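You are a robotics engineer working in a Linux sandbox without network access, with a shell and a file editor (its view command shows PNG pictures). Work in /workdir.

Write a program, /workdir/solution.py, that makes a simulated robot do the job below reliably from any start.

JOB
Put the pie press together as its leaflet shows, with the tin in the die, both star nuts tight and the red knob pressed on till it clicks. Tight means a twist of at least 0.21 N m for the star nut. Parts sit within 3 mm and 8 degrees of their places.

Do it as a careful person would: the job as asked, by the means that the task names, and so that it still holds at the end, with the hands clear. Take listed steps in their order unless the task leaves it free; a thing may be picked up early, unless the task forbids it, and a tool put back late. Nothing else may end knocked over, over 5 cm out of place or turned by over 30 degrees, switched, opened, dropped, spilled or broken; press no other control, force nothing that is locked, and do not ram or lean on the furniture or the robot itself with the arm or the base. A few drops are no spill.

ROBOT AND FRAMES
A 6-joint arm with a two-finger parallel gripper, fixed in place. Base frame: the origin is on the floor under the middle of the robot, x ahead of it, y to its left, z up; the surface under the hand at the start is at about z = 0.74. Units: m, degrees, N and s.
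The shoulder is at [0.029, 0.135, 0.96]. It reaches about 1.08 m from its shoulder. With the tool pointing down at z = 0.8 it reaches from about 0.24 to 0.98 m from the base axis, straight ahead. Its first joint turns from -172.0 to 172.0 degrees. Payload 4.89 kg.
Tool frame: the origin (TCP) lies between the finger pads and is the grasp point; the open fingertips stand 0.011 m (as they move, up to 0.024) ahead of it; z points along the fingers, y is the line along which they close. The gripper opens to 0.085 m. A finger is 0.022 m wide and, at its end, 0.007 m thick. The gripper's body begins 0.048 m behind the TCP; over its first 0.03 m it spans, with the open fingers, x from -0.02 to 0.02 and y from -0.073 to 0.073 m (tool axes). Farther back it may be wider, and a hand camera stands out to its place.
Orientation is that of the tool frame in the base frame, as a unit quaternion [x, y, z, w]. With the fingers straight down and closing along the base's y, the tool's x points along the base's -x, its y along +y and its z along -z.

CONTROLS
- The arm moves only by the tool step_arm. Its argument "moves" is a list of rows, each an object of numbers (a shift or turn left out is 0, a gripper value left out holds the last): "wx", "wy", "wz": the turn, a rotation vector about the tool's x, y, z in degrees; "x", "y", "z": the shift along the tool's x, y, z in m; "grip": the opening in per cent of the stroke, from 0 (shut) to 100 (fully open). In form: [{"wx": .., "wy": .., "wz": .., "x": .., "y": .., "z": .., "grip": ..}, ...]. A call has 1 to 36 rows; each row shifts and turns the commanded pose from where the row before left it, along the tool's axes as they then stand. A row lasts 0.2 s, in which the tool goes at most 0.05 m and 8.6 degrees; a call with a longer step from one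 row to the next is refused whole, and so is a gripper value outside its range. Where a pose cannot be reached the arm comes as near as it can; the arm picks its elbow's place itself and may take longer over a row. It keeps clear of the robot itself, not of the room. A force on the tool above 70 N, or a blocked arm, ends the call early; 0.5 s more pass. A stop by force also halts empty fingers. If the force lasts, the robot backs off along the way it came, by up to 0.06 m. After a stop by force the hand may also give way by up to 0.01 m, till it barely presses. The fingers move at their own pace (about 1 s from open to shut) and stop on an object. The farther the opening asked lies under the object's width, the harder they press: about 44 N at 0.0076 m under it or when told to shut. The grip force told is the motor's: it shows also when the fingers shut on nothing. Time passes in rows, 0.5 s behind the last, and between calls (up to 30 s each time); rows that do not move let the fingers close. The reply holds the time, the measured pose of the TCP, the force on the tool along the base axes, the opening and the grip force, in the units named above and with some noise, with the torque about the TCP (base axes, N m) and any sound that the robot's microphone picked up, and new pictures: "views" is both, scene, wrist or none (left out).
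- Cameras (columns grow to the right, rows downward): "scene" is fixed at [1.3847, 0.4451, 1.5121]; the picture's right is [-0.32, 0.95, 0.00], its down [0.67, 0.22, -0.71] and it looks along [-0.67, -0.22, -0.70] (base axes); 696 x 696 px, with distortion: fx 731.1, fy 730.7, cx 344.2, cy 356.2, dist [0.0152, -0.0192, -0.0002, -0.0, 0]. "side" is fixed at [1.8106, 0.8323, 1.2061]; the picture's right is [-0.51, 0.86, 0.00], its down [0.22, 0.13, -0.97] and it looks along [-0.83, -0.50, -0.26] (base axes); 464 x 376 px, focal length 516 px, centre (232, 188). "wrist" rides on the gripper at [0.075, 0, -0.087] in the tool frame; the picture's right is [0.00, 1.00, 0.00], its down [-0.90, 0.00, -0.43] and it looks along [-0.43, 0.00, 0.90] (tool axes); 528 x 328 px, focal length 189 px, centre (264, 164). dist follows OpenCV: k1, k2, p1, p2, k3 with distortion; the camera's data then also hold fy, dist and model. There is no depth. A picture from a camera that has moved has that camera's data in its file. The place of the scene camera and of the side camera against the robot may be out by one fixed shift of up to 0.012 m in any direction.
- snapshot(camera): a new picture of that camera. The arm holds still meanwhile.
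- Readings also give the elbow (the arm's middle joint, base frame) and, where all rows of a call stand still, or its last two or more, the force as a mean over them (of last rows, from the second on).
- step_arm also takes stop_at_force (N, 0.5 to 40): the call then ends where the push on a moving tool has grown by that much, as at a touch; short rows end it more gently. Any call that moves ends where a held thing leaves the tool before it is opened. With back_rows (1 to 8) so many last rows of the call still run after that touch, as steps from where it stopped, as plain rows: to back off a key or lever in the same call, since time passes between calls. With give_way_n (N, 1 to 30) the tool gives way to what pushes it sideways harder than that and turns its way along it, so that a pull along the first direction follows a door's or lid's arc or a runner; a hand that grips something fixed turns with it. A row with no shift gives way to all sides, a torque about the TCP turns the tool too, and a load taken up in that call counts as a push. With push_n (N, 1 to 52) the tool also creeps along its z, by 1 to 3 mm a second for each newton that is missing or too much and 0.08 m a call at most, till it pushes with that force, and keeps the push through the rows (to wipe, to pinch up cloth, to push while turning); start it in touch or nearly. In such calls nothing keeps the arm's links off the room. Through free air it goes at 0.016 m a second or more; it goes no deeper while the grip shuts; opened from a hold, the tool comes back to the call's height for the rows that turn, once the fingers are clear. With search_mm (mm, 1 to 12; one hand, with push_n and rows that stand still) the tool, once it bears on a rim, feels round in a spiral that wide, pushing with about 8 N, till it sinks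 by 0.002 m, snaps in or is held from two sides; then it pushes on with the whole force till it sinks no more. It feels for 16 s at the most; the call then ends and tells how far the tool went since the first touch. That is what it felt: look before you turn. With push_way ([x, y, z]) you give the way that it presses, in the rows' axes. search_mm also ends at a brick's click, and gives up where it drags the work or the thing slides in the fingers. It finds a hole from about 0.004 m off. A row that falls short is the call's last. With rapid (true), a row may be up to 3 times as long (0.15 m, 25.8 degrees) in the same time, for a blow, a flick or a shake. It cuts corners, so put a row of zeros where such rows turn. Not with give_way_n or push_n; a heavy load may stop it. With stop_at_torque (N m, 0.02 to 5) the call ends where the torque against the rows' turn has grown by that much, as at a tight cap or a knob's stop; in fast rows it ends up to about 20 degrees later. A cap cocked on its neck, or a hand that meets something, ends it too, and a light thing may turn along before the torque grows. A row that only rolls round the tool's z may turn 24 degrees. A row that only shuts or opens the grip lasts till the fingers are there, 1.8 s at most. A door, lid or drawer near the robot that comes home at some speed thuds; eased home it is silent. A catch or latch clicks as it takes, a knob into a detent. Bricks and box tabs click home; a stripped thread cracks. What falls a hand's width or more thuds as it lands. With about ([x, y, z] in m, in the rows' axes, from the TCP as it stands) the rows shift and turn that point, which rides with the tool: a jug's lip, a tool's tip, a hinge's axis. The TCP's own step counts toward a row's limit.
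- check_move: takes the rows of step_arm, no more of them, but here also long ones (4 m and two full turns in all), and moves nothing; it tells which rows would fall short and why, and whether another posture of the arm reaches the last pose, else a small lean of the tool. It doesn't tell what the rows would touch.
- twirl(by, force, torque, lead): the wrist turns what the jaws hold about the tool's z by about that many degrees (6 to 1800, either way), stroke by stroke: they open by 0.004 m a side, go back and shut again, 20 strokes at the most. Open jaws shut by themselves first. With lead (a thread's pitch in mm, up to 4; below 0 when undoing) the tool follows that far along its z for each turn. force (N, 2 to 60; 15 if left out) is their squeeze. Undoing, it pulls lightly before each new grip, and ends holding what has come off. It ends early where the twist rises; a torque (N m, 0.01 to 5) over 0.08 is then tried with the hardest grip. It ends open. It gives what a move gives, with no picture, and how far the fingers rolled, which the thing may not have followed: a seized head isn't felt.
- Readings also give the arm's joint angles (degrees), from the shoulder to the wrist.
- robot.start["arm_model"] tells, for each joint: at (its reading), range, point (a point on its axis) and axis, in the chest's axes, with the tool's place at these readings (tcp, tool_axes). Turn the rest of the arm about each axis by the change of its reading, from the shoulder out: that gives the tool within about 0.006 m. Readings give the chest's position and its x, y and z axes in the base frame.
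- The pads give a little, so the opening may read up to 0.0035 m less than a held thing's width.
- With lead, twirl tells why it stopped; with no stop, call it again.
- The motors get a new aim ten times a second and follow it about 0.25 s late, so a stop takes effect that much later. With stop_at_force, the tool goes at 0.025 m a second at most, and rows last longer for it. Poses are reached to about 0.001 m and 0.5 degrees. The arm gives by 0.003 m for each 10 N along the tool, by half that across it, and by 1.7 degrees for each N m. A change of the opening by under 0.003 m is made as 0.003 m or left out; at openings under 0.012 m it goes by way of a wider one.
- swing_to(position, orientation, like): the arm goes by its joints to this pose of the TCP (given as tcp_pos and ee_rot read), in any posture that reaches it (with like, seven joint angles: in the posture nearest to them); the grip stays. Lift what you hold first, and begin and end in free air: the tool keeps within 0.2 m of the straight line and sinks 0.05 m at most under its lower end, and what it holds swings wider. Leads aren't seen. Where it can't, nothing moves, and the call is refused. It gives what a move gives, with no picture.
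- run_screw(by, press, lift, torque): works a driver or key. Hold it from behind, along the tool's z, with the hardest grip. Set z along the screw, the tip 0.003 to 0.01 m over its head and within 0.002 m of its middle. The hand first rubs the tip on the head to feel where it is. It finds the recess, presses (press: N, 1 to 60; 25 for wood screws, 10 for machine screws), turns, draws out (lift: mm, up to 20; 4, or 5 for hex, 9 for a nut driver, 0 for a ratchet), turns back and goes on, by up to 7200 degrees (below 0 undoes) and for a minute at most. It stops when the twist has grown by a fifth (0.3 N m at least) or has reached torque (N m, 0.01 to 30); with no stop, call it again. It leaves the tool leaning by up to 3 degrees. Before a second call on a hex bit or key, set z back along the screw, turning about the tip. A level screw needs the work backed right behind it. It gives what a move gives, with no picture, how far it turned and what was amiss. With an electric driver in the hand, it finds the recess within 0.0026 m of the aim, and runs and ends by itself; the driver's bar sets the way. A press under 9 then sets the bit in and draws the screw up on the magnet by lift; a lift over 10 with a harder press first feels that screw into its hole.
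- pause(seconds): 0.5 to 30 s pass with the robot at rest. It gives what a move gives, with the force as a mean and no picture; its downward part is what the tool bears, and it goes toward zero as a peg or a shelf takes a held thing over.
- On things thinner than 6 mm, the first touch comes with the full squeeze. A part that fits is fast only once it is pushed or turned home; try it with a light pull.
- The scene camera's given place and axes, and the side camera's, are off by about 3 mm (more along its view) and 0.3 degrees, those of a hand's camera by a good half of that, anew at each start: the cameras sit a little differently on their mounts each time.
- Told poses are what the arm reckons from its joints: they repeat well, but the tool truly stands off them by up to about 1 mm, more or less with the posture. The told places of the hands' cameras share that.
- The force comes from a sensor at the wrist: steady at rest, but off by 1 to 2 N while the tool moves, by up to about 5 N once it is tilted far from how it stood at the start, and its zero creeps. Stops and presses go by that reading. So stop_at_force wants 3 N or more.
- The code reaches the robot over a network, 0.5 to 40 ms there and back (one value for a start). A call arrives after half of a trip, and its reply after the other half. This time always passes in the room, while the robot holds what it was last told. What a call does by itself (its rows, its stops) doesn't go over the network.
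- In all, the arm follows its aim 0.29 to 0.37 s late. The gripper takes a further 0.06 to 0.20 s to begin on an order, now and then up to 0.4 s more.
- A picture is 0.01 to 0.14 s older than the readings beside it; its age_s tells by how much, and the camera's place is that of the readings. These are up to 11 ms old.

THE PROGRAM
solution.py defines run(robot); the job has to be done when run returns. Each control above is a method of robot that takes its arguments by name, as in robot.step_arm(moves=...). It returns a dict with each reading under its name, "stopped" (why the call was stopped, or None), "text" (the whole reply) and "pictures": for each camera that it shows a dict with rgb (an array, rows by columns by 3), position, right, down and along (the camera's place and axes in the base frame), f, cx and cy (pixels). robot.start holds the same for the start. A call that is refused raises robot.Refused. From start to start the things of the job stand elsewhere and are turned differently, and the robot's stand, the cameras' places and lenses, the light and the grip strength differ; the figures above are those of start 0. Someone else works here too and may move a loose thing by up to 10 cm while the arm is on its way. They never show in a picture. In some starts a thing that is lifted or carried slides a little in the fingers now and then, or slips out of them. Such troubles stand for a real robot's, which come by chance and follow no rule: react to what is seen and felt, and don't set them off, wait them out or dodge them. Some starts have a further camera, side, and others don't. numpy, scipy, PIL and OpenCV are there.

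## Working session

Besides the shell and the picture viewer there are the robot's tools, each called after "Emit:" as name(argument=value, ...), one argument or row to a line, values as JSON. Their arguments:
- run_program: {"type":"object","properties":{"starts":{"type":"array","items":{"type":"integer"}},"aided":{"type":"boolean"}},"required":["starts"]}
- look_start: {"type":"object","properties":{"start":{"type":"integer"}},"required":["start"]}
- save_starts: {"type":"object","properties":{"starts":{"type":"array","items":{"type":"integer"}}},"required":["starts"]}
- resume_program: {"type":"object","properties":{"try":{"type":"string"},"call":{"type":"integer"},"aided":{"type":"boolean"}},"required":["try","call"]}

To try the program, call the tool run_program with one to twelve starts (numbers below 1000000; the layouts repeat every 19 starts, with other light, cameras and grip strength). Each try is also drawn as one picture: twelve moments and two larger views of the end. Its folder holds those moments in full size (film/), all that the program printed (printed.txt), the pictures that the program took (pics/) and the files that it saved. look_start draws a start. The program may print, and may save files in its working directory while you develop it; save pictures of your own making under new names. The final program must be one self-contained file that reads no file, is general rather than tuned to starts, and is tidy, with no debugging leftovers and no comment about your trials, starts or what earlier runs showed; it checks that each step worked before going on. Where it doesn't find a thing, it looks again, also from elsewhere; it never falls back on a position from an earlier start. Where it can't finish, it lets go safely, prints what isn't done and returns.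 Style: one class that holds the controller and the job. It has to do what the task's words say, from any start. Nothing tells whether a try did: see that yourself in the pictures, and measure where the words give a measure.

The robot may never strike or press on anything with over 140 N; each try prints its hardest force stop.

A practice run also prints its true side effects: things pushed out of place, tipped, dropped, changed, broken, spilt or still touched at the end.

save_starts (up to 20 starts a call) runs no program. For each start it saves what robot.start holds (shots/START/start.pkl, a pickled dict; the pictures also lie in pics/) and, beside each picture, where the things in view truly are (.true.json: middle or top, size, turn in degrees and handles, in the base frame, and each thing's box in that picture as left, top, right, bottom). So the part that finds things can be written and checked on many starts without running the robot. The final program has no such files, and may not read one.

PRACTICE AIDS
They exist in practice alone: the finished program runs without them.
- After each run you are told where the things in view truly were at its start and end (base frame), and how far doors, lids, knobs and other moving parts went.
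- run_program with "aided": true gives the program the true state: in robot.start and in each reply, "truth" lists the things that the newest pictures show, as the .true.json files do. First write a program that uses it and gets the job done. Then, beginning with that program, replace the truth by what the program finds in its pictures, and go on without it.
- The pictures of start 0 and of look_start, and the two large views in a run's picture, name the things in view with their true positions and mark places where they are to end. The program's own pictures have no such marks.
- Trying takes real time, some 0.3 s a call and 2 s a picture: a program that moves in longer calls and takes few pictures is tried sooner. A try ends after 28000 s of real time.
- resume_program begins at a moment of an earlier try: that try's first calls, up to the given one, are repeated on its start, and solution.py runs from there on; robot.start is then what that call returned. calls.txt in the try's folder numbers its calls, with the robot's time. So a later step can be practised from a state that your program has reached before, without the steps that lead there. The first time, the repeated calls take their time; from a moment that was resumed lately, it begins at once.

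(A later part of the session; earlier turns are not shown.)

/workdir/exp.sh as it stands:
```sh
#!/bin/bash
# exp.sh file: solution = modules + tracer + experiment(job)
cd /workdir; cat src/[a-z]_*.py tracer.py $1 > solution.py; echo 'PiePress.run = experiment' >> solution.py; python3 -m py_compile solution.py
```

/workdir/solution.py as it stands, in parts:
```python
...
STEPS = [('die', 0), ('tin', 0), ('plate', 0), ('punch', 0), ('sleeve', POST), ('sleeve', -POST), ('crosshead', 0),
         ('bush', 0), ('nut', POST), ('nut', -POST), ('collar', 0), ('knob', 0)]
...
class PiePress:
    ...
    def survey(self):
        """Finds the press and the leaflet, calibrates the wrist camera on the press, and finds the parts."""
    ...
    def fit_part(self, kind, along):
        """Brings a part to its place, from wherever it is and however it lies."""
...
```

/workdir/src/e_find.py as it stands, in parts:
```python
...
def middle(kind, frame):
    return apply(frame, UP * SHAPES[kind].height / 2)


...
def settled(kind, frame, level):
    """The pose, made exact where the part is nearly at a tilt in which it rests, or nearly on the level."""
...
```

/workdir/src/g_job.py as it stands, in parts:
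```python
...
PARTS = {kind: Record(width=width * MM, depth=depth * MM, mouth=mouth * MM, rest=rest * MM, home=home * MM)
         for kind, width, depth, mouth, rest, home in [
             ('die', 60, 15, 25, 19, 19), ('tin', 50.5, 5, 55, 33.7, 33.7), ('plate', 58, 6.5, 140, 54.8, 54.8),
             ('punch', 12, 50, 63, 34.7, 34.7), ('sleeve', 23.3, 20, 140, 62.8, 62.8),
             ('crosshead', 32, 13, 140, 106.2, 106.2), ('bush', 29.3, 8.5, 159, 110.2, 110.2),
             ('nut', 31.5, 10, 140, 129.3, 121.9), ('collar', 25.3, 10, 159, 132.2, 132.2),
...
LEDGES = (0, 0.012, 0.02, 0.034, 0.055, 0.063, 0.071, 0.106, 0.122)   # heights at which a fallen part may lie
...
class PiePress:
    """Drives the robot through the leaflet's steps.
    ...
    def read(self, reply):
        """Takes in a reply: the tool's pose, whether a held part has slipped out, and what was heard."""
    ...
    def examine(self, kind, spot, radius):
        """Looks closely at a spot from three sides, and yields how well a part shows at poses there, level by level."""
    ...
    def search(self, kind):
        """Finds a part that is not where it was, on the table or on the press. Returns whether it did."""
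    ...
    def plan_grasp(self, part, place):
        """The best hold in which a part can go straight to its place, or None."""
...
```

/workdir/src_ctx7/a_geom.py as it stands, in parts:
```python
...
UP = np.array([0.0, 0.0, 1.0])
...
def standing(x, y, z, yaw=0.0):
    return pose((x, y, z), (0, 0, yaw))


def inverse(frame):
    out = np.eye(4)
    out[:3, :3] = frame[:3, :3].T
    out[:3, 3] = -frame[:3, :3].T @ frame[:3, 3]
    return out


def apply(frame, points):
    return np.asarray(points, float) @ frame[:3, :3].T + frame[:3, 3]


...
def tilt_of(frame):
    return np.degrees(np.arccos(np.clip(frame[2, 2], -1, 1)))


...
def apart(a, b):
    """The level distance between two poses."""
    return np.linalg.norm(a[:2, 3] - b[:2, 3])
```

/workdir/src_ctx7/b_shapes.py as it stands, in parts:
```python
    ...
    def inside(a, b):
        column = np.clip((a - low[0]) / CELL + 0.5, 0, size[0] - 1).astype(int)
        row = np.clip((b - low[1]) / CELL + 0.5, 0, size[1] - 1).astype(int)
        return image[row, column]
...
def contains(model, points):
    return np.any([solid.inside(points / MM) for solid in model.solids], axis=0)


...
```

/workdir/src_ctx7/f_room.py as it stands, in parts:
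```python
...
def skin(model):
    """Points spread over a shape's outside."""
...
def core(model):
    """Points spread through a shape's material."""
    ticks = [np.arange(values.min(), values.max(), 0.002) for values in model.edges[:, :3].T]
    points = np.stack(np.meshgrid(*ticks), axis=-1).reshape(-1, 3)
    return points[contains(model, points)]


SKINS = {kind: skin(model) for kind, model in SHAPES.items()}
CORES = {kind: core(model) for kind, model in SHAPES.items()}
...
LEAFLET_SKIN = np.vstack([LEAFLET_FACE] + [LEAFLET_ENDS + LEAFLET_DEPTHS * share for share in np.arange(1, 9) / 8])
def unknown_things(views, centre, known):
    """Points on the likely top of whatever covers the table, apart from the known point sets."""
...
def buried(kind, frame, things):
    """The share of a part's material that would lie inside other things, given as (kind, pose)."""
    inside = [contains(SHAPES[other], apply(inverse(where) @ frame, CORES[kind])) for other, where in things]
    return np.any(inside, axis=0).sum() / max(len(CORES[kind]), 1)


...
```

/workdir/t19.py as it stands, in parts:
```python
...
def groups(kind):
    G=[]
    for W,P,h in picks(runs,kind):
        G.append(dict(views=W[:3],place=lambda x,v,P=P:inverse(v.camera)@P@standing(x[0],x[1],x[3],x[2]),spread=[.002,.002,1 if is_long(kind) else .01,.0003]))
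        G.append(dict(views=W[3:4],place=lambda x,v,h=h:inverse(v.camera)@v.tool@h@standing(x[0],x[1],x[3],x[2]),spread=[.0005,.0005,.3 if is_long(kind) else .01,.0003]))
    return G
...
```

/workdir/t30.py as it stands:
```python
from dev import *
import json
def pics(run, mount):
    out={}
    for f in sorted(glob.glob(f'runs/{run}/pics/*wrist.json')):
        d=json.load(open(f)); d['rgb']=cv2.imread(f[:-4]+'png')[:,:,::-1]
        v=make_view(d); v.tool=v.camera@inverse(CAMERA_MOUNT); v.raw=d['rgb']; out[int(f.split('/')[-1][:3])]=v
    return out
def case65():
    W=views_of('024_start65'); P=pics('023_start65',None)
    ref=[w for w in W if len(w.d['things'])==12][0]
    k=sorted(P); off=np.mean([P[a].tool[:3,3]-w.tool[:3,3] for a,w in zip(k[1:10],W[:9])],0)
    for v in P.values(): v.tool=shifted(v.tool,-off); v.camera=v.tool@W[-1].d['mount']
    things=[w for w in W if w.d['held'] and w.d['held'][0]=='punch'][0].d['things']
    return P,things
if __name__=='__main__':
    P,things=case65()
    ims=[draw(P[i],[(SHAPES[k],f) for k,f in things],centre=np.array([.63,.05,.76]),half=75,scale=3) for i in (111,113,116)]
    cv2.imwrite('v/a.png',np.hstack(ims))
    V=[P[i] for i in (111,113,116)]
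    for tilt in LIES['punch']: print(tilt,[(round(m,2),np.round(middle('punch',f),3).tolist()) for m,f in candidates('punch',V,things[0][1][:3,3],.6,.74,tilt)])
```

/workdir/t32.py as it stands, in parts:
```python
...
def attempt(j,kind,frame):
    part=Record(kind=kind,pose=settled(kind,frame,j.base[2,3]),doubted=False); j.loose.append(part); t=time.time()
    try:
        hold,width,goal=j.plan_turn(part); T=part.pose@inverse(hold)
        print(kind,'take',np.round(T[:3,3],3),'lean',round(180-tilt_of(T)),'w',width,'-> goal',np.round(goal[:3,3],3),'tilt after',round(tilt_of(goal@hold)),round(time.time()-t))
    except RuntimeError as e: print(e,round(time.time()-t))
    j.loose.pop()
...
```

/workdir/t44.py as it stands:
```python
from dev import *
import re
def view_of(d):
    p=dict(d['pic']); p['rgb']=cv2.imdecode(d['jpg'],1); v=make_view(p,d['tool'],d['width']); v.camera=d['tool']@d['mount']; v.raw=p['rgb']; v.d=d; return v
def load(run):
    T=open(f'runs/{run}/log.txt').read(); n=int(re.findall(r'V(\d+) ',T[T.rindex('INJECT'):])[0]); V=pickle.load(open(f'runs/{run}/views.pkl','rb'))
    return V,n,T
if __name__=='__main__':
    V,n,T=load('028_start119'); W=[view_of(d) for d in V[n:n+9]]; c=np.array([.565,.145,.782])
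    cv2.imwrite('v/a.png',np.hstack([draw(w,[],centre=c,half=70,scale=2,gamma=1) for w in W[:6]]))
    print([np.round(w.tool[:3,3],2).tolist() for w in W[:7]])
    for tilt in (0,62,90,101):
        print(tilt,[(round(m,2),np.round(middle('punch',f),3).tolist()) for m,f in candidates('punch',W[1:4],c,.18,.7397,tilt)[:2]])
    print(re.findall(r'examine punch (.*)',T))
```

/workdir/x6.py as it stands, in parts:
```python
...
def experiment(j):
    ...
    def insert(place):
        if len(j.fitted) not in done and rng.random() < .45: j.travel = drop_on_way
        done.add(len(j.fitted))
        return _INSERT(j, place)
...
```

Emit:
run_program(
  starts=[123,126,130,135],
  aided=true,
)

```text
start 123: the program ran to its end; ended at 322 s after 111 calls; force stops 0; side effects: none; picture: runs/030_start123/film.png
truly, at the start (base frame, m): pie press base middle [0.63, 0.075, 0.81], turned 180.0 degrees; bottom die middle [0.797, 0.017, 0.758], turned 149.0 degrees; party pie tin middle [0.904, -0.012, 0.751], turned 155.0 degrees; crimping plate middle [0.768, 0.244, 0.756], turned 176.0 degrees; top punch middle [0.484, 0.15, 0.802], turned -177.0 degrees; crosshead middle [0.509, 0.245, 0.748], turned 179.0 degrees; guide bush middle [0.563, 0.295, 0.751], turned 179.0 degrees; stop collar middle [0.523, -0.03, 0.746], turned -112.0 degrees; spacer sleeve middle [0.783, 0.096, 0.761], turned 57.0 degrees; spacer sleeve middle [0.905, 0.072, 0.761], turned 37.0 degrees; star nut middle [0.457, -0.034, 0.748], turned -103.0 degrees; star nut middle [0.387, -0.094, 0.748], turned -95.0 degrees; palm knob middle [0.566, 0.172, 0.757], turned 129.0 degrees; pie press leaflet middle [0.609, -0.233, 0.873], turned 178.0 degrees
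truly, at the end (base frame, m): pie press base middle [0.63, 0.075, 0.81], turned 180.0 degrees; bottom die middle [0.63, 0.075, 0.777], turned 104.0 degrees; party pie tin middle [0.827, -0.072, 0.761], turned 151.0 degrees; crimping plate middle [0.768, 0.244, 0.756], turned 176.0 degrees; top punch middle [0.484, 0.15, 0.802], turned -177.0 degrees; crosshead middle [0.509, 0.245, 0.748], turned 179.0 degrees; guide bush middle [0.563, 0.295, 0.751], turned 179.0 degrees; stop collar middle [0.523, -0.03, 0.746], turned -112.0 degrees; spacer sleeve middle [0.783, 0.096, 0.761], turned 57.0 degrees; spacer sleeve middle [0.905, 0.072, 0.761], turned 37.0 degrees; star nut middle [0.457, -0.034, 0.748], turned -103.0 degrees; star nut middle [0.387, -0.094, 0.748], turned -95.0 degrees; palm knob middle [0.566, 0.172, 0.757], turned 129.0 degrees; plate rest middle [0.768, 0.244, 0.746], turned 176.0 degrees; pie press leaflet middle [0.609, -0.233, 0.873], turned 178.0 degrees; white pastry box lid flap middle [0.962, 0.135, 0.741], turned to 0.0 degrees (shut 90.0, open 0.0)
truly, parts that move: white pastry box lid flap turns from 90 (shut) to 0 (open) degrees: 0 at the start, 0 to 0 on the way, 0 at the end; white pastry box lid turns from 90 (shut) to 0 (open) degrees: 0 at the start, 0 to 0 on the way, 0 at the end; white pastry box left lid wing turns from 90 (shut) to 0 (open) degrees: 0 at the start, 0 to 0 on the way, 0 at the end

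start 126: the program ran to its end; ended at 487 s after 181 calls; force stops 0; side effects: none; picture: runs/030_start126/film.png
truly, at the start (base frame, m): pie press base middle [0.64, -0.173, 0.81], turned -135.0 degrees; bottom die middle [0.73, -0.002, 0.758], turned -70.0 degrees; party pie tin middle [0.883, -0.092, 0.751], turned 63.0 degrees; crimping plate middle [0.651, 0.069, 0.756], turned -124.0 degrees; top punch middle [0.652, -0.327, 0.802], turned -71.0 degrees; crosshead middle [0.435, -0.135, 0.748], turned -147.0 degrees; guide bush middle [0.533, -0.288, 0.751], turned -80.0 degrees; stop collar middle [0.692, -0.254, 0.746], turned 104.0 degrees; spacer sleeve middle [0.782, -0.202, 0.761], turned -137.0 degrees; spacer sleeve middle [0.837, -0.13, 0.761], turned 47.0 degrees; star nut middle [0.47, -0.256, 0.748], turned -17.0 degrees; star nut middle [0.52, -0.154, 0.748], turned 1.0 degrees; palm knob middle [0.776, -0.092, 0.757], turned 14.0 degrees
truly, at the end (base frame, m): pie press base middle [0.64, -0.173, 0.81], turned -135.0 degrees; bottom die middle [0.64, -0.173, 0.777], turned -80.0 degrees; party pie tin middle [0.7, -0.157, 0.77], turned 77.0 degrees; crimping plate middle [0.651, 0.069, 0.756], turned -124.0 degrees; top punch middle [0.652, -0.327, 0.802], turned -71.0 degrees; crosshead middle [0.435, -0.135, 0.748], turned -147.0 degrees; guide bush middle [0.533, -0.288, 0.751], turned -80.0 degrees; stop collar middle [0.692, -0.254, 0.746], turned 104.0 degrees; spacer sleeve middle [0.782, -0.202, 0.761], turned -137.0 degrees; spacer sleeve middle [0.837, -0.13, 0.761], turned 47.0 degrees; star nut middle [0.47, -0.256, 0.748], turned -17.0 degrees; star nut middle [0.52, -0.154, 0.748], turned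 1.0 degrees; palm knob middle [0.776, -0.092, 0.757], turned 14.0 degrees; plate rest middle [0.651, 0.069, 0.746], turned -124.0 degrees; pie press leaflet middle [0.838, -0.435, 0.873], turned -138.0 degrees; white pastry box lid flap middle [0.832, 0.104, 0.741], turned to 0.0 degrees (shut 90.0, open 0.0)
truly, parts that move: white pastry box lid flap turns from 90 (shut) to 0 (open) degrees: 0 at the start, 0 to 0 on the way, 0 at the end; white pastry box lid turns from 90 (shut) to 0 (open) degrees: 0 at the start, 0 to 0 on the way, 0 at the end; white pastry box left lid wing turns from 90 (shut) to 0 (open) degrees: 0 at the start, 0 to 0 on the way, 0 at the end

start 130: the program ran to its end; ended at 1276 s after 541 calls; force stops 0; side effects: none; picture: runs/030_start130/film.png
truly, at the start (base frame, m): pie press base middle [0.616, 0.123, 0.81], turned -92.0 degrees; bottom die middle [0.842, 0.155, 0.758], turned -103.0 degrees; party pie tin middle [0.764, -0.012, 0.751], turned -18.0 degrees; crimping plate middle [0.723, 0.308, 0.756], turned -178.0 degrees; top punch middle [0.584, -0.04, 0.802], turned -65.0 degrees; crosshead middle [0.524, 0.286, 0.748], turned 166.0 degrees; guide bush middle [0.73, 0.187, 0.751], turned 24.0 degrees; stop collar middle [0.469, 0.084, 0.746], turned 38.0 degrees; spacer sleeve middle [0.95, -0.051, 0.761], turned 101.0 degrees; spacer sleeve middle [0.756, 0.131, 0.761], turned -93.0 degrees; star nut middle [0.504, 0.186, 0.748], turned -25.0 degrees; star nut middle [0.442, -0.021, 0.748], turned 30.0 degrees; palm knob middle [0.807, 0.081, 0.757], turned 90.0 degrees; plate rest middle [0.723, 0.308, 0.746], turned -178.0 degrees
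truly, at the end (base frame, m): pie press base middle [0.616, 0.123, 0.81], turned -92.0 degrees; bottom die middle [0.616, 0.123, 0.777], turned -59.0 degrees; party pie tin middle [0.617, 0.124, 0.784], turned -127.0 degrees; crimping plate middle [0.616, 0.123, 0.799], turned -92.0 degrees; top punch middle [0.617, 0.123, 0.837], turned -53.0 degrees; crosshead middle [0.616, 0.123, 0.854], turned -92.0 degrees; guide bush middle [0.617, 0.123, 0.861], turned 24.0 degrees; stop collar middle [0.616, 0.123, 0.878], turned 111.0 degrees; spacer sleeve middle [0.618, 0.195, 0.824], turned 143.0 degrees; spacer sleeve middle [0.614, 0.052, 0.824], turned 86.0 degrees; star nut middle [0.618, 0.195, 0.877], turned -32.0 degrees; star nut middle [0.614, 0.051, 0.877], turned 58.0 degrees; palm knob middle [0.616, 0.124, 0.905], turned 51.0 degrees; plate rest middle [0.723, 0.308, 0.746], turned -178.0 degrees; pie press leaflet middle [0.684, -0.193, 0.873], turned 176.0 degrees
truly, parts that move: white pastry box lid flap turns from 90 (shut) to 0 (open) degrees: 0 at the start, 0 to 0 on the way, 0 at the end; white pastry box lid turns from 90 (shut) to 0 (open) degrees: 0 at the start, 0 to 0 on the way, 0 at the end; white pastry box left lid wing turns from 90 (shut) to 0 (open) degrees: 0 at the start, 0 to 0 on the way, 0 at the end; white pastry box right lid wing turns from 90 (shut) to 0 (open) degrees: 0 at the start, 0 to 0 on the way, 0 at the end

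start 135: the program ran to its end; ended at 1484 s after 397 calls; force stops 0; side effects: press sleeve on the floor; picture: runs/030_start135/film.png
truly, at the start (base frame, m): pie press base middle [0.653, 0.114, 0.81], turned 180.0 degrees; bottom die middle [0.737, -0.032, 0.758], turned 15.0 degrees; party pie tin middle [0.846, 0.002, 0.751], turned -140.0 degrees; crimping plate middle [0.863, 0.196, 0.756], turned 170.0 degrees; top punch middle [0.624, -0.021, 0.802], turned -107.0 degrees; crosshead middle [0.495, 0.312, 0.748], turned -178.0 degrees; guide bush middle [0.687, 0.231, 0.751], turned -96.0 degrees; stop collar middle [0.532, -0.069, 0.746], turned -51.0 degrees; spacer sleeve middle [0.832, 0.111, 0.761], turned -140.0 degrees; spacer sleeve middle [0.928, 0.114, 0.761], turned -154.0 degrees; star nut middle [0.481, 0.008, 0.748], turned -56.0 degrees; star nut middle [0.454, 0.156, 0.748], turned 51.0 degrees; palm knob middle [0.588, 0.233, 0.757], turned 102.0 degrees; pie press leaflet middle [0.629, -0.207, 0.873], turned -178.0 degrees; plate rest middle [0.863, 0.196, 0.746], turned 170.0 degrees
truly, at the end (base frame, m): pie press base middle [0.653, 0.114, 0.81], turned 180.0 degrees; bottom die middle [0.653, 0.114, 0.777], turned 0.0 degrees; party pie tin middle [0.653, 0.114, 0.784], turned -120.0 degrees; crimping plate middle [0.652, 0.114, 0.799], turned 180.0 degrees; top punch middle [0.652, 0.114, 0.837], turned 4.0 degrees; crosshead middle [0.495, 0.312, 0.748], turned -178.0 degrees; guide bush middle [0.687, 0.231, 0.751], turned -96.0 degrees; stop collar middle [0.532, -0.069, 0.746], turned -51.0 degrees; spacer sleeve middle [0.832, 0.111, 0.761], turned -140.0 degrees; spacer sleeve middle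 [1.193, 1.064, 0.011], turned -141.0 degrees; star nut middle [0.481, 0.008, 0.748], turned -56.0 degrees; star nut middle [0.454, 0.156, 0.748], turned 51.0 degrees; palm knob middle [0.588, 0.233, 0.757], turned 102.0 degrees; plate rest middle [0.863, 0.196, 0.746], turned 170.0 degrees; white pastry box lid flap middle [1.012, 0.185, 0.741], turned to 0.0 degrees (shut 90.0, open 0.0); pie press leaflet middle [0.629, -0.207, 0.873], turned -178.0 degrees
truly, parts that move: white pastry box lid flap turns from 90 (shut) to 0 (open) degrees: 0 at the start, 0 to 0 on the way, 0 at the end; white pastry box left lid wing turns from 90 (shut) to 0 (open) degrees: 0 at the start, 0 to 0 on the way, 0 at the end; white pastry box lid turns from 90 (shut) to 0 (open) degrees: 0 at the start, 0 to 0 on the way, 0 at the end; white pastry box right lid wing turns from 90 (shut) to 0 (open) degrees: 0 at the start, 0 to 0 on the way, 0 at the end
```

```bash
cd /workdir; for s in 123 126; do echo "== $s"; grep -n "INJECT\|TRUTH\|RESULT\|^ sits\|^ = \|turn_part\|plan_turn" runs/030_start$s/log.txt | cut -c1-200 | tail -22; done
```

```text
== 123
82: = <0.0 0.0 35.9 h-0.0 l0.0>
96: = True
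100:  INJECT DROP tin
104: = <0.0 0.0 33.7 y0.0 t0.0>
105: sits tin
116: = False
177:  TRUTH tin [([0.827, -0.072, 0.761], 73)] found ('[0.6261, 0.07316, 0.7611]', 0)
200: = <0.0 -0.0 35.9 h30.0 l0.0>
213: = False
272:  TRUTH tin [([0.827, -0.072, 0.761], 73)] found ('[0.6289, 0.06935, 0.7625]', 0)
274: turn_part tin
275:  plan_turn tin
287:    self.turn_part(part)
292:  File "solution.py", line 1301, in turn_part
293:    hold, width, goal = self.plan_turn(part)
298:  File "solution.py", line 1238, in plan_turn
302:RESULT ERR the tin lies where the hand cannot take it at 1
305:    try: _ASSEMBLE(j); _w('RESULT ok')
317:    self.turn_part(part)
322:  File "solution.py", line 1301, in turn_part
323:    hold, width, goal = self.plan_turn(part)
328:  File "solution.py", line 1238, in plan_turn
== 126
312: = <0.2 -0.2 19.0 y-30.0 t0.0>
313: sits die
316: = True
319: = <0.0 0.0 35.9 h-0.0 l0.0>
333: = True
337:  INJECT DROP tin
341: = <0.0 0.0 33.7 y-60.0 t0.0>
342: sits tin
353: = False
402:  TRUTH tin [([0.7, -0.157, 0.77], 0)] found ('[0.7008, -0.1554, 0.7499]', 180)
425: turn_part tin
426:  plan_turn tin
438:    self.turn_part(part)
443:  File "solution.py", line 1301, in turn_part
444:    hold, width, goal = self.plan_turn(part)
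449:  File "solution.py", line 1238, in plan_turn
453:RESULT ERR the tin lies where the hand cannot take it at 1
456:    try: _ASSEMBLE(j); _w('RESULT ok')
468:    self.turn_part(part)
473:  File "solution.py", line 1301, in turn_part
474:    hold, width, goal = self.plan_turn(part)
479:  File "solution.py", line 1238, in plan_turn
```

```bash
cd /workdir; python3 - <<'EOF'
from dev import *
print({k:len(v) for k,v in CORES.items()}); print({k:len(v) for k,v in SKINS.items()})
EOF
sed -n 105,215p runs/030_start123/log.txt | grep -v '^ *#' | cut -c1-230; echo ======; sed -n 353,403p runs/030_start126/log.txt | grep -v '^ *#' | cut -c1-230
```

```text
{'base': 26627, 'die': 5629, 'tin': 0, 'plate': 4350, 'punch': 6255, 'sleeve': 1264, 'crosshead': 8008, 'bush': 604, 'nut': 741, 'collar': 440, 'knob': 2933}
{'base': 826, 'die': 266, 'tin': 174, 'plate': 264, 'punch': 352, 'sleeve': 145, 'crosshead': 226, 'bush': 146, 'nut': 144, 'collar': 89, 'knob': 214}
 sits tin
  travel <630.2 74.9 869.4 h-126.0 l10.0> 0.085
  V18 #48 <629.7 75.8 869.7 h-125.9 l9.7> 
  travel <630.2 74.9 849.4 h-6.0 l10.0> 0.085
  V19 #50 <629.4 75.2 850.1 h-6.1 l9.9> 
  travel <630.2 74.9 889.4 h114.0 l10.0> 0.085
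  V20 #52 <630.3 75.1 889.8 h113.9 l10.1> 
  fit  -> ([-0.00036, 0.00087, 0.00014, -0.00835] 0.3579 511)
 = False
 recover tin
  search tin
   travel <630.3 75.1 940.0 h-6.0 l0.0> 0.085
   V21 #54 <630.2 74.9 940.8 h-6.0 l0.2> 
   candidates tin -> ((0.3837 <703.9 248.9 740.3 y-0.0 t0.0>) (0.229 <633.6 68.6 740.3 y0.0 t0.0>) (0.1652 <795.9 86.7 740.3 y0.0 t0.0>))
   candidates tin -> ((0.3837 <703.9 248.9 740.3 y-0.0 t0.0>) (0.229 <633.6 68.6 740.3 y0.0 t0.0>) (0.1652 <795.9 86.7 740.3 y0.0 t0.0>))
   candidates tin -> ((0.3079 <695.3 243.4 740.3 y-0.0 t0.0>) (0.2308 <633.6 68.7 740.3 y0.0 t0.0>) (0.1606 <795.9 86.7 740.3 y0.0 t0.0>))
   candidates tin -> ((0.3672 <801.6 91.9 759.0 y-156.2 t75.0>) (0.3134 <698.2 232.9 759.0 y72.3 t75.0>) (0.29 <710.8 217.5 759.0 y53.6 t75.0>))
   travel <630.3 75.1 940.0 h114.0 l0.0> 0.085
   V22 #56 <630.1 74.8 940.5 h113.8 l0.1> 
   candidates tin -> ((0.3837 <703.9 248.9 740.3 y-0.0 t0.0>) (0.2725 <944.3 87.4 740.3 y0.0 t0.0>) (0.2668 <831.3 238.9 740.3 y0.0 t0.0>))
   candidates tin -> ((0.3837 <703.9 248.9 740.3 y-0.0 t0.0>) (0.2668 <831.3 238.9 740.3 y0.0 t0.0>) (0.2404 <816.0 240.9 740.3 y-0.0 t0.0>))
   candidates tin -> ((0.4601 <471.5 158.2 740.3 y0.0 t0.0>) (0.3076 <695.3 243.4 740.3 y-0.0 t0.0>) (0.1956 <629.5 73.9 740.3 y0.0 t0.0>))
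   candidates tin -> ((0.3303 <426.8 -142.9 759.0 y136.7 t75.0>) (0.312 <929.1 63.8 759.0 y89.6 t75.0>) (0.2798 <690.5 225.5 759.0 y78.2 t75.0>))
   candidates tin -> ((0.3303 <426.8 -142.9 759.0 y136.7 t75.0>) (0.312 <929.1 63.8 759.0 y89.6 t75.0>) (0.303 <822.5 211.4 759.0 y92.7 t75.0>))
   candidates tin -> ((0.3134 <698.2 232.9 759.0 y72.3 t75.0>) (0.2497 <497.2 159.9 759.0 y-149.2 t75.0>) (0.1892 <632.7 58.6 759.0 y111.9 t75.0>))
   candidates tin -> ((0.3014 <838.7 237.6 760.7 h-0.0 l0.0>) (0.2523 <956.6 175.0 760.7 h-0.0 l0.0>) (0.2409 <708.7 249.9 760.7 h-0.0 l0.0>))
   candidates tin -> ((0.3643 <478.3 158.8 760.7 h-0.0 l0.0>) (0.3014 <838.7 237.6 760.7 h-0.0 l0.0>) (0.2409 <708.7 249.9 760.7 h-0.0 l0.0>))
   candidates tin -> ((0.3603 <478.2 158.9 760.7 h-0.0 l0.0>) (0.2064 <696.5 248.6 760.7 h-0.0 l0.0>) (0.1977 <624.9 104.0 760.7 h0.0 l0.0>))
   travel <630.3 75.1 940.0 h-126.0 l0.0> 0.085
   V23 #58 <630.2 74.3 939.9 h-125.7 l0.1> 
   candidates tin -> ((0.3837 <703.9 248.9 740.3 y-0.0 t0.0>) (0.3263 <470.3 151.2 740.3 y-0.0 t0.0>) (0.2725 <944.3 87.4 740.3 y0.0 t0.0>))
   candidates tin -> ((0.3837 <703.9 248.9 740.3 y-0.0 t0.0>) (0.3263 <470.3 151.2 740.3 y-0.0 t0.0>) (0.2668 <831.3 238.9 740.3 y0.0 t0.0>))
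   candidates tin -> ((0.3299 <470.3 151.2 740.3 y-0.0 t0.0>) (0.3076 <695.3 243.4 740.3 y-0.0 t0.0>) (0.2213 <631.0 74.8 740.3 y0.0 t0.0>))
   candidates tin -> ((0.4727 <822.8 -60.1 759.0 y-111.2 t75.0>) (0.3686 <469.7 159.7 759.0 y-39.1 t75.0>) (0.3303 <426.8 -142.9 759.0 y136.7 t75.0>))
   candidates tin -> ((0.4727 <822.8 -60.1 759.0 y-111.2 t75.0>) (0.3686 <469.7 159.7 759.0 y-39.1 t75.0>) (0.3303 <426.8 -142.9 759.0 y136.7 t75.0>))
   candidates tin -> ((0.3685 <469.7 159.7 759.0 y-39.1 t75.0>) (0.3134 <698.2 232.9 759.0 y72.3 t75.0>) (0.1822 <519.6 -24.0 759.0 y54.2 t75.0>))
   candidates tin -> ((0.3014 <838.7 237.6 760.7 h-0.0 l0.0>) (0.2523 <956.6 175.0 760.7 h-0.0 l0.0>) (0.2488 <465.5 150.9 760.7 h-0.0 l0.0>))
   candidates tin -> ((0.3014 <838.7 237.6 760.7 h-0.0 l0.0>) (0.25 <839.1 -82.9 760.7 h0.0 l0.0>) (0.2488 <465.5 150.9 760.7 h-0.0 l0.0>))
   examine tin [0.8193, -0.0693, 0.7616] 0.04
   travel <819.3 -69.3 834.7 h-135.3 l10.0> 0.085
   V24 #60 <819.2 -69.6 834.5 h-135.2 l9.9> 
   travel <819.3 -69.3 834.7 h-15.3 l10.0> 0.085
   V25 #62 <820.0 -69.4 835.4 h-15.6 l10.0> 
   travel <819.3 -69.3 834.7 h104.7 l10.0> 0.085
   V26 #64 <819.6 -69.0 834.9 h104.4 l9.9> 
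   candidates tin -> ((0.5555 <829.9 -62.6 759.0 y-107.4 t75.0>))
   identify tin -> ((0.5279 <829.9 -62.5 759.0 y-107.2 t75.0>) (0.5181 <829.9 -62.9 759.7 y-106.7 t74.5>))
   examine tin [0.6302, 0.07489, 0.7403] 0.12
   travel <630.2 74.9 920.0 h-126.0 l10.0> 0.085
   V27 #66 <630.4 74.2 919.6 h-126.0 l9.9> 
   travel <630.2 74.9 920.0 h-6.0 l10.0> 0.085
   V28 #68 <630.2 74.4 919.7 h-6.0 l10.1> 
   travel <630.2 74.9 920.0 h114.0 l10.0> 0.085
   V29 #70 <630.3 74.2 919.9 h114.0 l10.2> 
   identify tin -> ((0.3255 <629.2 68.2 740.3 y-0.0 t0.0>) (0.3962 <628.8 70.1 737.2 y-0.0 t2.1>))
   identify tin -> ((0.421 <643.7 50.5 759.0 y113.9 t75.0>) (0.6898 <644.2 50.9 744.6 y120.0 t65.8>))
   identify tin -> ((0.5725 <627.9 69.7 752.3 y-0.0 t0.0>) (0.6722 <627.1 73.0 750.9 y-0.1 t6.0>))
   identify tin -> ((0.4596 <640.2 50.9 771.0 y112.9 t75.0>) (0.5502 <638.6 53.1 783.7 y112.2 t73.4>))
   identify tin -> ((0.3755 <632.0 74.2 772.7 h0.0 l0.0>) (0.5507 <631.6 74.1 776.9 h-0.4 l7.4>))
  = True
  TRUTH tin [([0.827, -0.072, 0.761], 73)] found ('[0.6261, 0.07316, 0.7611]', 0)
 check_press 
  travel <630.2 74.9 990.0 h-126.0 l10.0> 0.085
  V30 #73 <630.2 75.1 989.8 h-125.8 l9.9> 
  travel <630.2 74.9 990.0 h-6.0 l10.0> 0.085
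  V31 #75 <630.5 74.8 989.9 h-6.2 l9.9> 
  travel <630.2 74.9 990.0 h114.0 l10.0> 0.085
  V32 #77 <630.6 74.9 989.7 h114.0 l10.0> 
  fit  -> ([-6e-05, 0.00021, 0.01972] 0.8503 1429)
  travel <630.2 74.9 915.0 h-126.0 l10.0> 0.085
  V33 #79 <630.3 74.4 915.4 h-126.3 l10.0> 
  travel <630.2 74.9 915.0 h-6.0 l10.0> 0.085
  V34 #81 <630.1 74.6 915.3 h-6.0 l10.0> 
  travel <630.2 74.9 915.0 h114.0 l10.0> 0.085
  V35 #83 <630.1 74.4 914.9 h113.8 l9.8> 
  fit  -> ([-6e-05, 0.00012, 0.03859] 0.8372 2742)
 plan_grasp tin <0.0 0.0 33.7 y0.0 t0.0>
 = <0.0 -0.0 35.9 h30.0 l0.0>
 pick tin <0.0 -0.0 35.9 h30.0 l0.0> 0.0505
  travel <626.1 73.2 846.7 h29.9 l0.0> 0.0625
  V36 #85 <625.8 73.2 846.4 h29.8 l0.2> 
  refine tin -> (<624.5 72.0 750.9 y-0.1 t0.0> 0.665 24)
  V37 #88 <624.7 71.7 787.4 h29.8 l0.2> 
  refine tin -> (<624.1 71.5 750.9 y-0.1 t0.0> 0.7097 56)
 = False
 recover tin
  search tin
======
 = False
 recover tin
  search tin
   travel <639.7 -173.0 940.0 h-29.4 l0.0> 0.085
   V56 #158 <640.0 -173.5 940.1 h-29.4 l0.2> 
   candidates tin -> ((0.384 <658.2 -340.3 739.7 y0.0 t0.0>) (0.3712 <709.0 -156.4 739.7 y0.0 t0.0>) (0.3415 <611.4 19.7 739.7 y-0.0 t0.0>))
   candidates tin -> ((0.384 <658.2 -340.3 739.7 y0.0 t0.0>) (0.3712 <709.0 -156.4 739.7 y0.0 t0.0>) (0.3415 <611.4 19.7 739.7 y-0.0 t0.0>))
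   candidates tin -> ((0.3875 <658.3 -340.3 739.7 y0.0 t0.0>) (0.3748 <709.3 -157.1 739.7 y-0.0 t0.0>) (0.2279 <607.1 8.0 739.7 y-0.0 t0.0>))
   candidates tin -> ((0.3706 <641.1 -313.1 758.4 y-63.5 t75.0>) (0.2989 <721.0 -150.6 758.4 y-158.8 t75.0>) (0.2495 <1069.9 127.7 758.4 y-56.0 t75.0>))
   candidates tin -> ((0.3706 <641.1 -313.1 758.4 y-63.5 t75.0>) (0.2989 <721.0 -150.6 758.4 y-158.8 t75.0>) (0.2656 <621.8 -3.0 758.4 y132.7 t75.0>))
   candidates tin -> ((0.3556 <641.4 -312.9 758.4 y-64.7 t75.0>) (0.2982 <721.0 -150.7 758.4 y-158.9 t75.0>) (0.2662 <621.7 -3.1 758.4 y132.7 t75.0>))
   candidates tin -> ((0.3736 <653.0 -340.7 760.1 h-0.0 l0.0>) (0.3115 <718.4 -157.5 760.1 h-0.0 l0.0>) (0.1959 <684.2 117.6 760.1 h-0.0 l0.0>))
   candidates tin -> ((0.3736 <653.0 -340.7 760.1 h-0.0 l0.0>) (0.3115 <718.4 -157.5 760.1 h-0.0 l0.0>) (0.1959 <684.2 117.6 760.1 h-0.0 l0.0>))
   candidates tin -> ((0.3944 <652.4 -339.5 760.1 h-0.0 l0.0>) (0.3699 <723.3 -160.0 760.1 h-0.0 l0.0>) (0.3126 <645.8 -175.4 760.1 h0.0 l0.0>))
   travel <639.7 -173.0 940.0 h90.6 l0.0> 0.085
   V57 #160 <640.0 -173.6 940.1 h90.6 l0.1> 
   candidates tin -> ((0.3838 <658.6 -339.9 739.7 y0.0 t0.0>) (0.3235 <708.8 -155.4 739.7 y0.0 t0.0>) (0.2815 <611.6 19.6 739.7 y-0.0 t0.0>))
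   candidates tin -> ((0.3838 <658.6 -339.9 739.7 y0.0 t0.0>) (0.3235 <708.8 -155.4 739.7 y0.0 t0.0>) (0.2815 <611.6 19.6 739.7 y-0.0 t0.0>))
   candidates tin -> ((0.4139 <659.4 -338.2 739.7 y0.0 t0.0>) (0.3185 <708.9 -155.1 739.7 y-0.0 t0.0>) (0.203 <607.1 8.0 739.7 y-0.0 t0.0>))
   candidates tin -> ((0.3706 <641.1 -313.1 758.4 y-63.5 t75.0>) (0.2495 <1069.9 127.7 758.4 y-56.0 t75.0>) (0.2469 <1038.1 14.4 758.4 y-161.7 t75.0>))
   candidates tin -> ((0.3706 <641.1 -313.1 758.4 y-63.5 t75.0>) (0.2532 <687.8 125.2 758.4 y-107.2 t75.0>) (0.249 <717.7 -144.4 758.4 y-150.8 t75.0>))
   candidates tin -> ((0.3556 <641.4 -312.9 758.4 y-64.7 t75.0>) (0.2442 <717.8 -144.7 758.4 y-152.0 t75.0>) (0.2261 <620.4 -4.4 758.4 y132.6 t75.0>))
   candidates tin -> ((0.3029 <654.4 -333.6 760.1 h-0.0 l0.0>) (0.1782 <613.7 18.6 760.1 h0.0 l0.0>) (0.1661 <769.2 -386.8 760.1 h0.0 l0.0>))
   candidates tin -> ((0.3202 <711.2 -151.1 760.1 h0.0 l0.0>) (0.3029 <654.4 -333.6 760.1 h-0.0 l0.0>) (0.1782 <613.7 18.6 760.1 h0.0 l0.0>))
   candidates tin -> ((0.3181 <711.2 -151.1 760.1 h-0.0 l0.0>) (0.3014 <654.3 -333.9 760.1 h-0.0 l0.0>) (0.1844 <643.1 -167.5 760.1 h-0.0 l0.0>))
   travel <639.7 -173.0 940.0 h-149.4 l0.0> 0.085
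   V58 #162 <640.0 -173.7 940.1 h-148.9 l0.3> 
   candidates tin -> ((0.3117 <653.8 -342.7 758.4 y105.1 t75.0>) (0.2495 <1069.9 127.7 758.4 y-56.0 t75.0>) (0.2469 <1038.1 14.4 758.4 y-161.7 t75.0>))
   candidates tin -> ((0.3117 <653.8 -342.7 758.4 y105.1 t75.0>) (0.2532 <687.8 125.2 758.4 y-107.2 t75.0>) (0.2281 <925.9 -241.0 758.4 y-111.9 t75.0>))
   candidates tin -> ((0.3124 <653.9 -342.8 758.4 y104.9 t75.0>) (0.2136 <627.7 0.3 758.4 y144.4 t75.0>) (0.2111 <716.7 -144.1 758.4 y-144.2 t75.0>))
   examine tin [0.64, -0.1726, 0.7397] 0.12
   travel <639.9 -172.6 920.0 h-149.4 l10.0> 0.085
   V59 #164 <639.7 -172.9 919.7 h-149.3 l10.1> 
   travel <639.9 -172.6 920.0 h-29.4 l10.0> 0.085
   V60 #166 <639.7 -172.9 919.5 h-29.2 l9.8> 
   travel <639.9 -172.6 920.0 h90.6 l10.0> 0.085
   V61 #168 <639.8 -172.9 919.9 h90.8 l9.8> 
   candidates tin -> ((0.5793 <700.8 -155.4 760.1 h-0.0 l0.0>) (0.2336 <630.1 -177.9 760.1 h-0.0 l0.0>))
   identify tin -> ((0.2279 <699.2 -157.7 739.7 y-0.0 t0.0>) (0.3506 <696.1 -160.5 738.7 y-0.6 t10.8>))
   identify tin -> ((0.3447 <719.1 -149.5 758.4 y-156.9 t75.0>) (0.5032 <713.7 -150.8 765.2 y-157.8 t62.2>))
   identify tin -> ((0.3117 <617.3 -154.8 758.4 y-34.9 t75.0>) (0.5111 <619.6 -160.4 753.9 y-32.7 t64.2>))
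   identify tin -> ((0.771 <700.8 -155.4 760.1 h-0.0 l0.0>) (0.7293 <700.7 -155.4 761.3 h-0.2 l1.8>))
  = True
  TRUTH tin [([0.7, -0.157, 0.77], 0)] found ('[0.7008, -0.1554, 0.7499]', 180)
 check_press 
```

```bash
cd /workdir; python3 - <<'EOF'
p='src/f_room.py'; s=open(p).read()
s=s.replace('''    """Points spread through a shape's material."""''','''    """Points spread through a shape's material, or over it if it is only a thin shell."""''')
s=s.replace('''    return points[contains(model, points)]
''','''    inside = contains(model, points)
    return points[inside] if inside.any() else skin(model)
''')
s=s.replace('''    return np.any(inside, axis=0).sum() / max(len(CORES[kind]), 1)''','''    return np.any(inside, axis=0).mean()''')
open(p,'w').write(s)
EOF
cat t45.py; cat t32.py | head -40; cat t39.py
```

```text
from t44 import *
from t32 import attempt
import sys
for run,kind,c,fix in (('028_start119','punch',(.565,.145,.782),{}),('028_start110','bush',(.665,.065,.752),{'knob':(.702,.051)}),('028_start111','die',(.737,.189,.758),{}),('028_start112','plate',(.778,.269,.744),{'sleeve':(.84,.308)})):
    V,n,T=load(run); c=np.array(c); things=V[n+1]['things']
    j=PiePress.__new__(PiePress); j.base=things[0][1]; j.held=None; j.bumps=[]
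    x,y,z,yaw=map(float,re.search(r'find_leaflet +-> <(\S+) (\S+) (\S+) y(\S+)',T).groups()); j.leaflet=standing(x/1000,y/1000,z/1000,yaw)
    j.fitted=[Record(kind=k,pose=inverse(j.base)@f) for k,f in things[1:] if apart(f,j.base)<.08]
    j.loose=[Record(kind=k,pose=f,doubted=False) for k,f in things[1:] if apart(f,j.base)>=.08]
    first=[v for v in V if len(v['things'])>=12][0]['things']
    j.unknown=np.vstack([unknown_things([view_of(d) for d in V[:9]],j.base[:3,3],[apply(f,SKINS[k]) for k,f in first]+[apply(j.leaflet,LEAFLET_SKIN)])]+[apply(f,SKINS[k])-UP*.012 for k,f in first if k=='plate'])
    j.bench=[f[:2,3] for k,f in first[1:]]+list(apply(j.base,SKINS['base'])[::50,:2])
    i=min(range(n+1,len(V)-2),key=lambda i: sum(np.linalg.norm(V[i+k]['tool'][:3,3]-c) for k in range(3)))
    W=[view_of(d) for d in V[i:i+3]]; j.tool=W[-1].tool; j.look_round=lambda *a:W
    found=next(j.examine(kind,c,.04)); share,F=max(found,key=lambda r:r[0],default=(0,None))
    print(run,kind,np.round(W[0].tool[:3,3],2),round(share,2),F is not None and (np.round(middle(kind,F),3),round(tilt_of(F))))
    if F is None: continue
    print(' overlapped',[p.kind for p in j.loose if overlap(apply(p.pose,SKINS[p.kind]),apply(F,SKINS[kind]))])
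    for k,xy in fix.items():
        p=min((p for p in j.loose if p.kind==k),key=lambda p:np.linalg.norm(p.pose[:2,3]-xy)); p.pose=standing(*xy,p.pose[2,3],0)
    attempt(j,kind,F)
from t30 import *
import re,time
def job_of(run,things,V):
    j=PiePress.__new__(PiePress); j.base=things[0][1]; j.held=None; j.bumps=[]
    m=re.search(r'find_leaflet +-> <(\S+) (\S+) (\S+) y(\S+)',open(f'runs/{run}/log.txt').read()); x,y,z,yaw=map(float,m.groups())
    j.leaflet=standing(x/1000,y/1000,z/1000,yaw)
    j.fitted=[Record(kind=k,pose=inverse(j.base)@f) for k,f in things[1:] if apart(f,j.base)<.08]
    j.loose=[Record(kind=k,pose=f,doubted=False) for k,f in things[1:] if apart(f,j.base)>=.08]
    first=[v for v in V if len(v.d['things'])>=12][0].d['things']
    j.unknown=unknown_things(V[:9],j.base[:3,3],[apply(f,SKINS[k]) for k,f in first]+[apply(j.leaflet,LEAFLET_SKIN)])
    j.bench=[f[:2,3] for k,f in first[1:]]+list(apply(j.base,SKINS['base'])[::50,:2])
    return j
def attempt(j,kind,frame):
    part=Record(kind=kind,pose=settled(kind,frame,j.base[2,3]),doubted=False); j.loose.append(part); t=time.time()
    try:
        hold,width,goal=j.plan_turn(part); T=part.pose@inverse(hold)
        print(kind,'take',np.round(T[:3,3],3),'lean',round(180-tilt_of(T)),'w',width,'-> goal',np.round(goal[:3,3],3),'tilt after',round(tilt_of(goal@hold)),round(time.time()-t))
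    except RuntimeError as e: print(e,round(time.time()-t))
    j.loose.pop()
if __name__=='__main__':
    P,things=case65(); V=[P[i] for i in (111,113,116)]
    attempt(job_of('024_start65',things,views_of('024_start65')),'punch',candidates('punch',V,np.array([.62,.046,.74]),.05,.74,90)[0][1])
    W=views_of('018_start7')
    attempt(job_of('018_start7',W[18].d['things'],W),'die',candidates('die',W[18:21],np.array([.67,-.826,.74]),.05,.74,90)[0][1])
import os,sys; os.environ['OMP_NUM_THREADS']='1'; os.environ['OPENBLAS_NUM_THREADS']='1'
import glob,pickle,multiprocessing as mp
exec(''.join(open(f).read() for f in sorted(glob.glob(f'/workdir/{sys.argv[1]}/[a-g]_*.py'))))
cv2.setNumThreads(1)
S=pickle.load(open('/tmp/lies.pkl','rb'))
def view_of(d):
    p=dict(d['pic']); p['rgb']=cv2.imdecode(d['jpg'],1); v=make_view(p,d['tool'],d['width']); v.camera=d['tool']@d['mount']; v.raw=p['rgb']; return v
def one(n):
    name,kind,c,tilt,W,things=S[n]; W=[view_of(w) for w in W]
    j=PiePress.__new__(PiePress); j.base=things[0][1]; j.fitted=[]; j.loose=[Record(kind=k,pose=f) for k,f in things[1:]]; j.tool=W[-1].tool
    j.look_round=lambda *a:W
    res=[]
    for found in j.examine(kind,c,.04):
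        res+=found
        if max([0]+[s for s,_ in res])>.54: break
    ok=lambda f: abs(tilt_of(f)-tilt)<10 or kind in('collar','plate','crosshead','sleeve') and abs(180-tilt_of(f)-tilt)<10
    good=[(s,np.linalg.norm(middle(kind,settled(kind,f,j.base[2,3]))-c)*1000) for s,f in res if ok(f) and np.linalg.norm(middle(kind,f)-c)<.012]
    bad=[s for s,f in res if not(ok(f) and np.linalg.norm(middle(kind,f)-c)<.012)]
    return name,kind,tilt,max(good,default=(0,0)),max(bad,default=0)
if __name__=='__main__':
    with mp.Pool(os.cpu_count()) as p: R=p.map(one,range(len(S)),1)
    pickle.dump(R,open(f'/tmp/res_{sys.argv[1]}.pkl','wb'))
    import itertools
    for key,g in itertools.groupby(sorted(R,key=lambda r:r[1:3]),key=lambda r:r[1:3]):
        print(*key,' '.join('%.0f/%.0f%s'%(r[3][0]*100,r[4]*100,'!'+r[0] if r[3][0]<max(.45,r[4]+.05) else '') for r in g))
```

```bash
cd /workdir; cat > t49.py <<'EOF'
from t44 import *
from t32 import attempt
import sys
def job(run,n):
    T=open(f'runs/{run}/log.txt').read(); V=pickle.load(open(f'runs/{run}/views.pkl','rb')); things=V[n]['things']
    j=PiePress.__new__(PiePress); j.base=things[0][1]; j.held=None; j.bumps=[]
    x,y,z,yaw=map(float,re.search(r'find_leaflet +-> <(\S+) (\S+) (\S+) y(\S+)',T).groups()); j.leaflet=standing(x/1000,y/1000,z/1000,yaw)
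    j.fitted=[Record(kind=k,pose=inverse(j.base)@f) for k,f in things[1:] if apart(f,j.base)<.08]
    j.loose=[Record(kind=k,pose=f,doubted=False) for k,f in things[1:] if apart(f,j.base)>=.08]
    first=[v for v in V if len(v['things'])>=12][0]['things']
    j.unknown=np.vstack([unknown_things([view_of(d) for d in V[:9]],j.base[:3,3],[apply(f,SKINS[k]) for k,f in first]+[apply(j.leaflet,LEAFLET_SKIN)])]+[apply(f,SKINS[k])-UP*.012 for k,f in first if k=='plate'])
    j.bench=[f[:2,3] for k,f in first[1:]]+list(apply(j.base,SKINS['base'])[::50,:2])
    return j,V
if __name__=='__main__':
  for run,n,c,r in (('030_start123',24,(.8193,-.0693,.76),.04),('030_start123',27,(.63,.075,.74),.12),('030_start126',59,(.64,-.1726,.74),.12),('029_start123',34,(.63,.075,.74),.12)):
    j,V=job(run,n); j.fitted=[p for p in j.fitted if p.kind!='tin']; c=np.array(c)
    W=[view_of(d) for d in V[n:n+3]]; j.tool=W[-1].tool; j.look_round=lambda *a:W
    print(run,n); best=(.42,None)
    for lev,found in zip(LEDGES,j.examine('tin',c,r)):
        print('  ',lev,[(round(float(s),2),np.round(middle('tin',F),3).tolist(),round(tilt_of(F))) for s,F in found if s>.33])
        best=max([best]+found,key=lambda t:t[0])
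    if best[1] is not None:
        F=settled('tin',best[1],j.base[2,3]); part=Record(kind='tin',pose=F,doubted=False); j.loose.append(part)
        h=j.plan_grasp(part,standing(0,0,PARTS['tin'].rest)); j.loose.pop()
        print('  grasp',h is not None)
        if h is None: attempt(j,'tin',best[1])
EOF
python3 t49.py
```

```text
030_start123 24
   0 [(0.53, [0.827, -0.072, 0.762], 75), (0.52, [0.827, -0.072, 0.762], 74)]
   0.012 []
   0.02 []
   0.034 []
   0.055 []
   0.063 []
   0.071 []
   0.106 []
   0.122 []
  grasp False
tin take [ 0.829 -0.064  0.791] lean 15 w 0.020399999999999998 -> goal [0.45  0.055 0.796] tilt after 90 1
030_start123 27
   0 []
   0.012 []
   0.02 []
   0.034 []
   0.055 [(0.43, [0.632, 0.074, 0.806], 180), (0.4, [0.628, 0.073, 0.808], 174)]
   0.063 [(0.34, [0.631, 0.072, 0.814], 180)]
   0.071 []
   0.106 []
   0.122 []
  grasp False
tin take [0.632 0.081 0.82 ] lean 45 w 0.048 -> goal [ 0.676 -0.045  0.773] tilt after 95 4
030_start126 59
   0 []
   0.012 [(0.66, [0.7, -0.156, 0.769], 3)]
   0.02 [(0.6, [0.699, -0.155, 0.77], 0), (0.66, [0.7, -0.156, 0.769], 3), (0.34, [0.703, -0.152, 0.77], 180), (0.37, [0.703, -0.151, 0.771], 174)]
   0.034 [(0.65, [0.7, -0.156, 0.769], 3), (0.39, [0.699, -0.155, 0.784], 180), (0.4, [0.699, -0.155, 0.783], 173)]
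   0.055 [(0.35, [0.639, -0.173, 0.805], 180), (0.42, [0.639, -0.174, 0.808], 176)]
   0.063 [(0.4, [0.638, -0.174, 0.807], 173)]
   0.071 []
   0.106 []
   0.122 []
  grasp True
029_start123 34
   0 [(0.71, [0.702, 0.041, 0.769], 2)]
   0.012 [(0.71, [0.702, 0.041, 0.77], 2)]
   0.02 [(0.73, [0.701, 0.042, 0.77], 0), (0.71, [0.702, 0.042, 0.77], 2), (0.34, [0.702, 0.042, 0.782], 75), (0.41, [0.702, 0.044, 0.778], 59), (0.52, [0.7, 0.036, 0.77], 180)]
   0.034 [(0.36, [0.693, 0.043, 0.784], 0), (0.71, [0.702, 0.041, 0.77], 2), (0.35, [0.7, 0.042, 0.779], 59), (0.49, [0.702, 0.041, 0.784], 180), (0.56, [0.7, 0.042, 0.782], 169)]
   0.055 [(0.45, [0.696, 0.039, 0.788], 17), (0.4, [0.631, 0.073, 0.805], 180), (0.36, [0.631, 0.075, 0.806], 177)]
   0.063 [(0.36, [0.631, 0.074, 0.806], 177)]
   0.071 [(0.46, [0.632, 0.075, 0.809], 173)]
   0.106 []
   0.122 []
  grasp True
```

```bash
cd /workdir; sed -e "s/if len(j.fitted) not in done and rng.random() < .45: j.travel = drop_on_way/if len(j.fitted) not in done and rng.random() < 2 and len(j.fitted) == 1: j.travel = drop_on_way/" -e "s/^    try: _ASSEMBLE(j)/    del STEPS_TODO[2:]\n    try: _ASSEMBLE(j)/" x6.py > x7.py; cat >> x7.py <<'EOF'
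STEPS_TODO = list(STEPS)
def _ASSEMBLE(j):
    j.survey()
    for kind, along in STEPS_TODO: j.fit_part(kind, along)
EOF
./exp.sh x7.py; tail -8 x7.py
```

```text
    del STEPS_TODO[2:]
    try: _ASSEMBLE(j); _w('RESULT ok')
    except Exception as e: _w('RESULT ERR %s at %d' % (e, len(j.fitted))); _w(traceback.format_exc())
_ASSEMBLE = PiePress.assemble
STEPS_TODO = list(STEPS)
def _ASSEMBLE(j):
    j.survey()
    for kind, along in STEPS_TODO: j.fit_part(kind, along)
```

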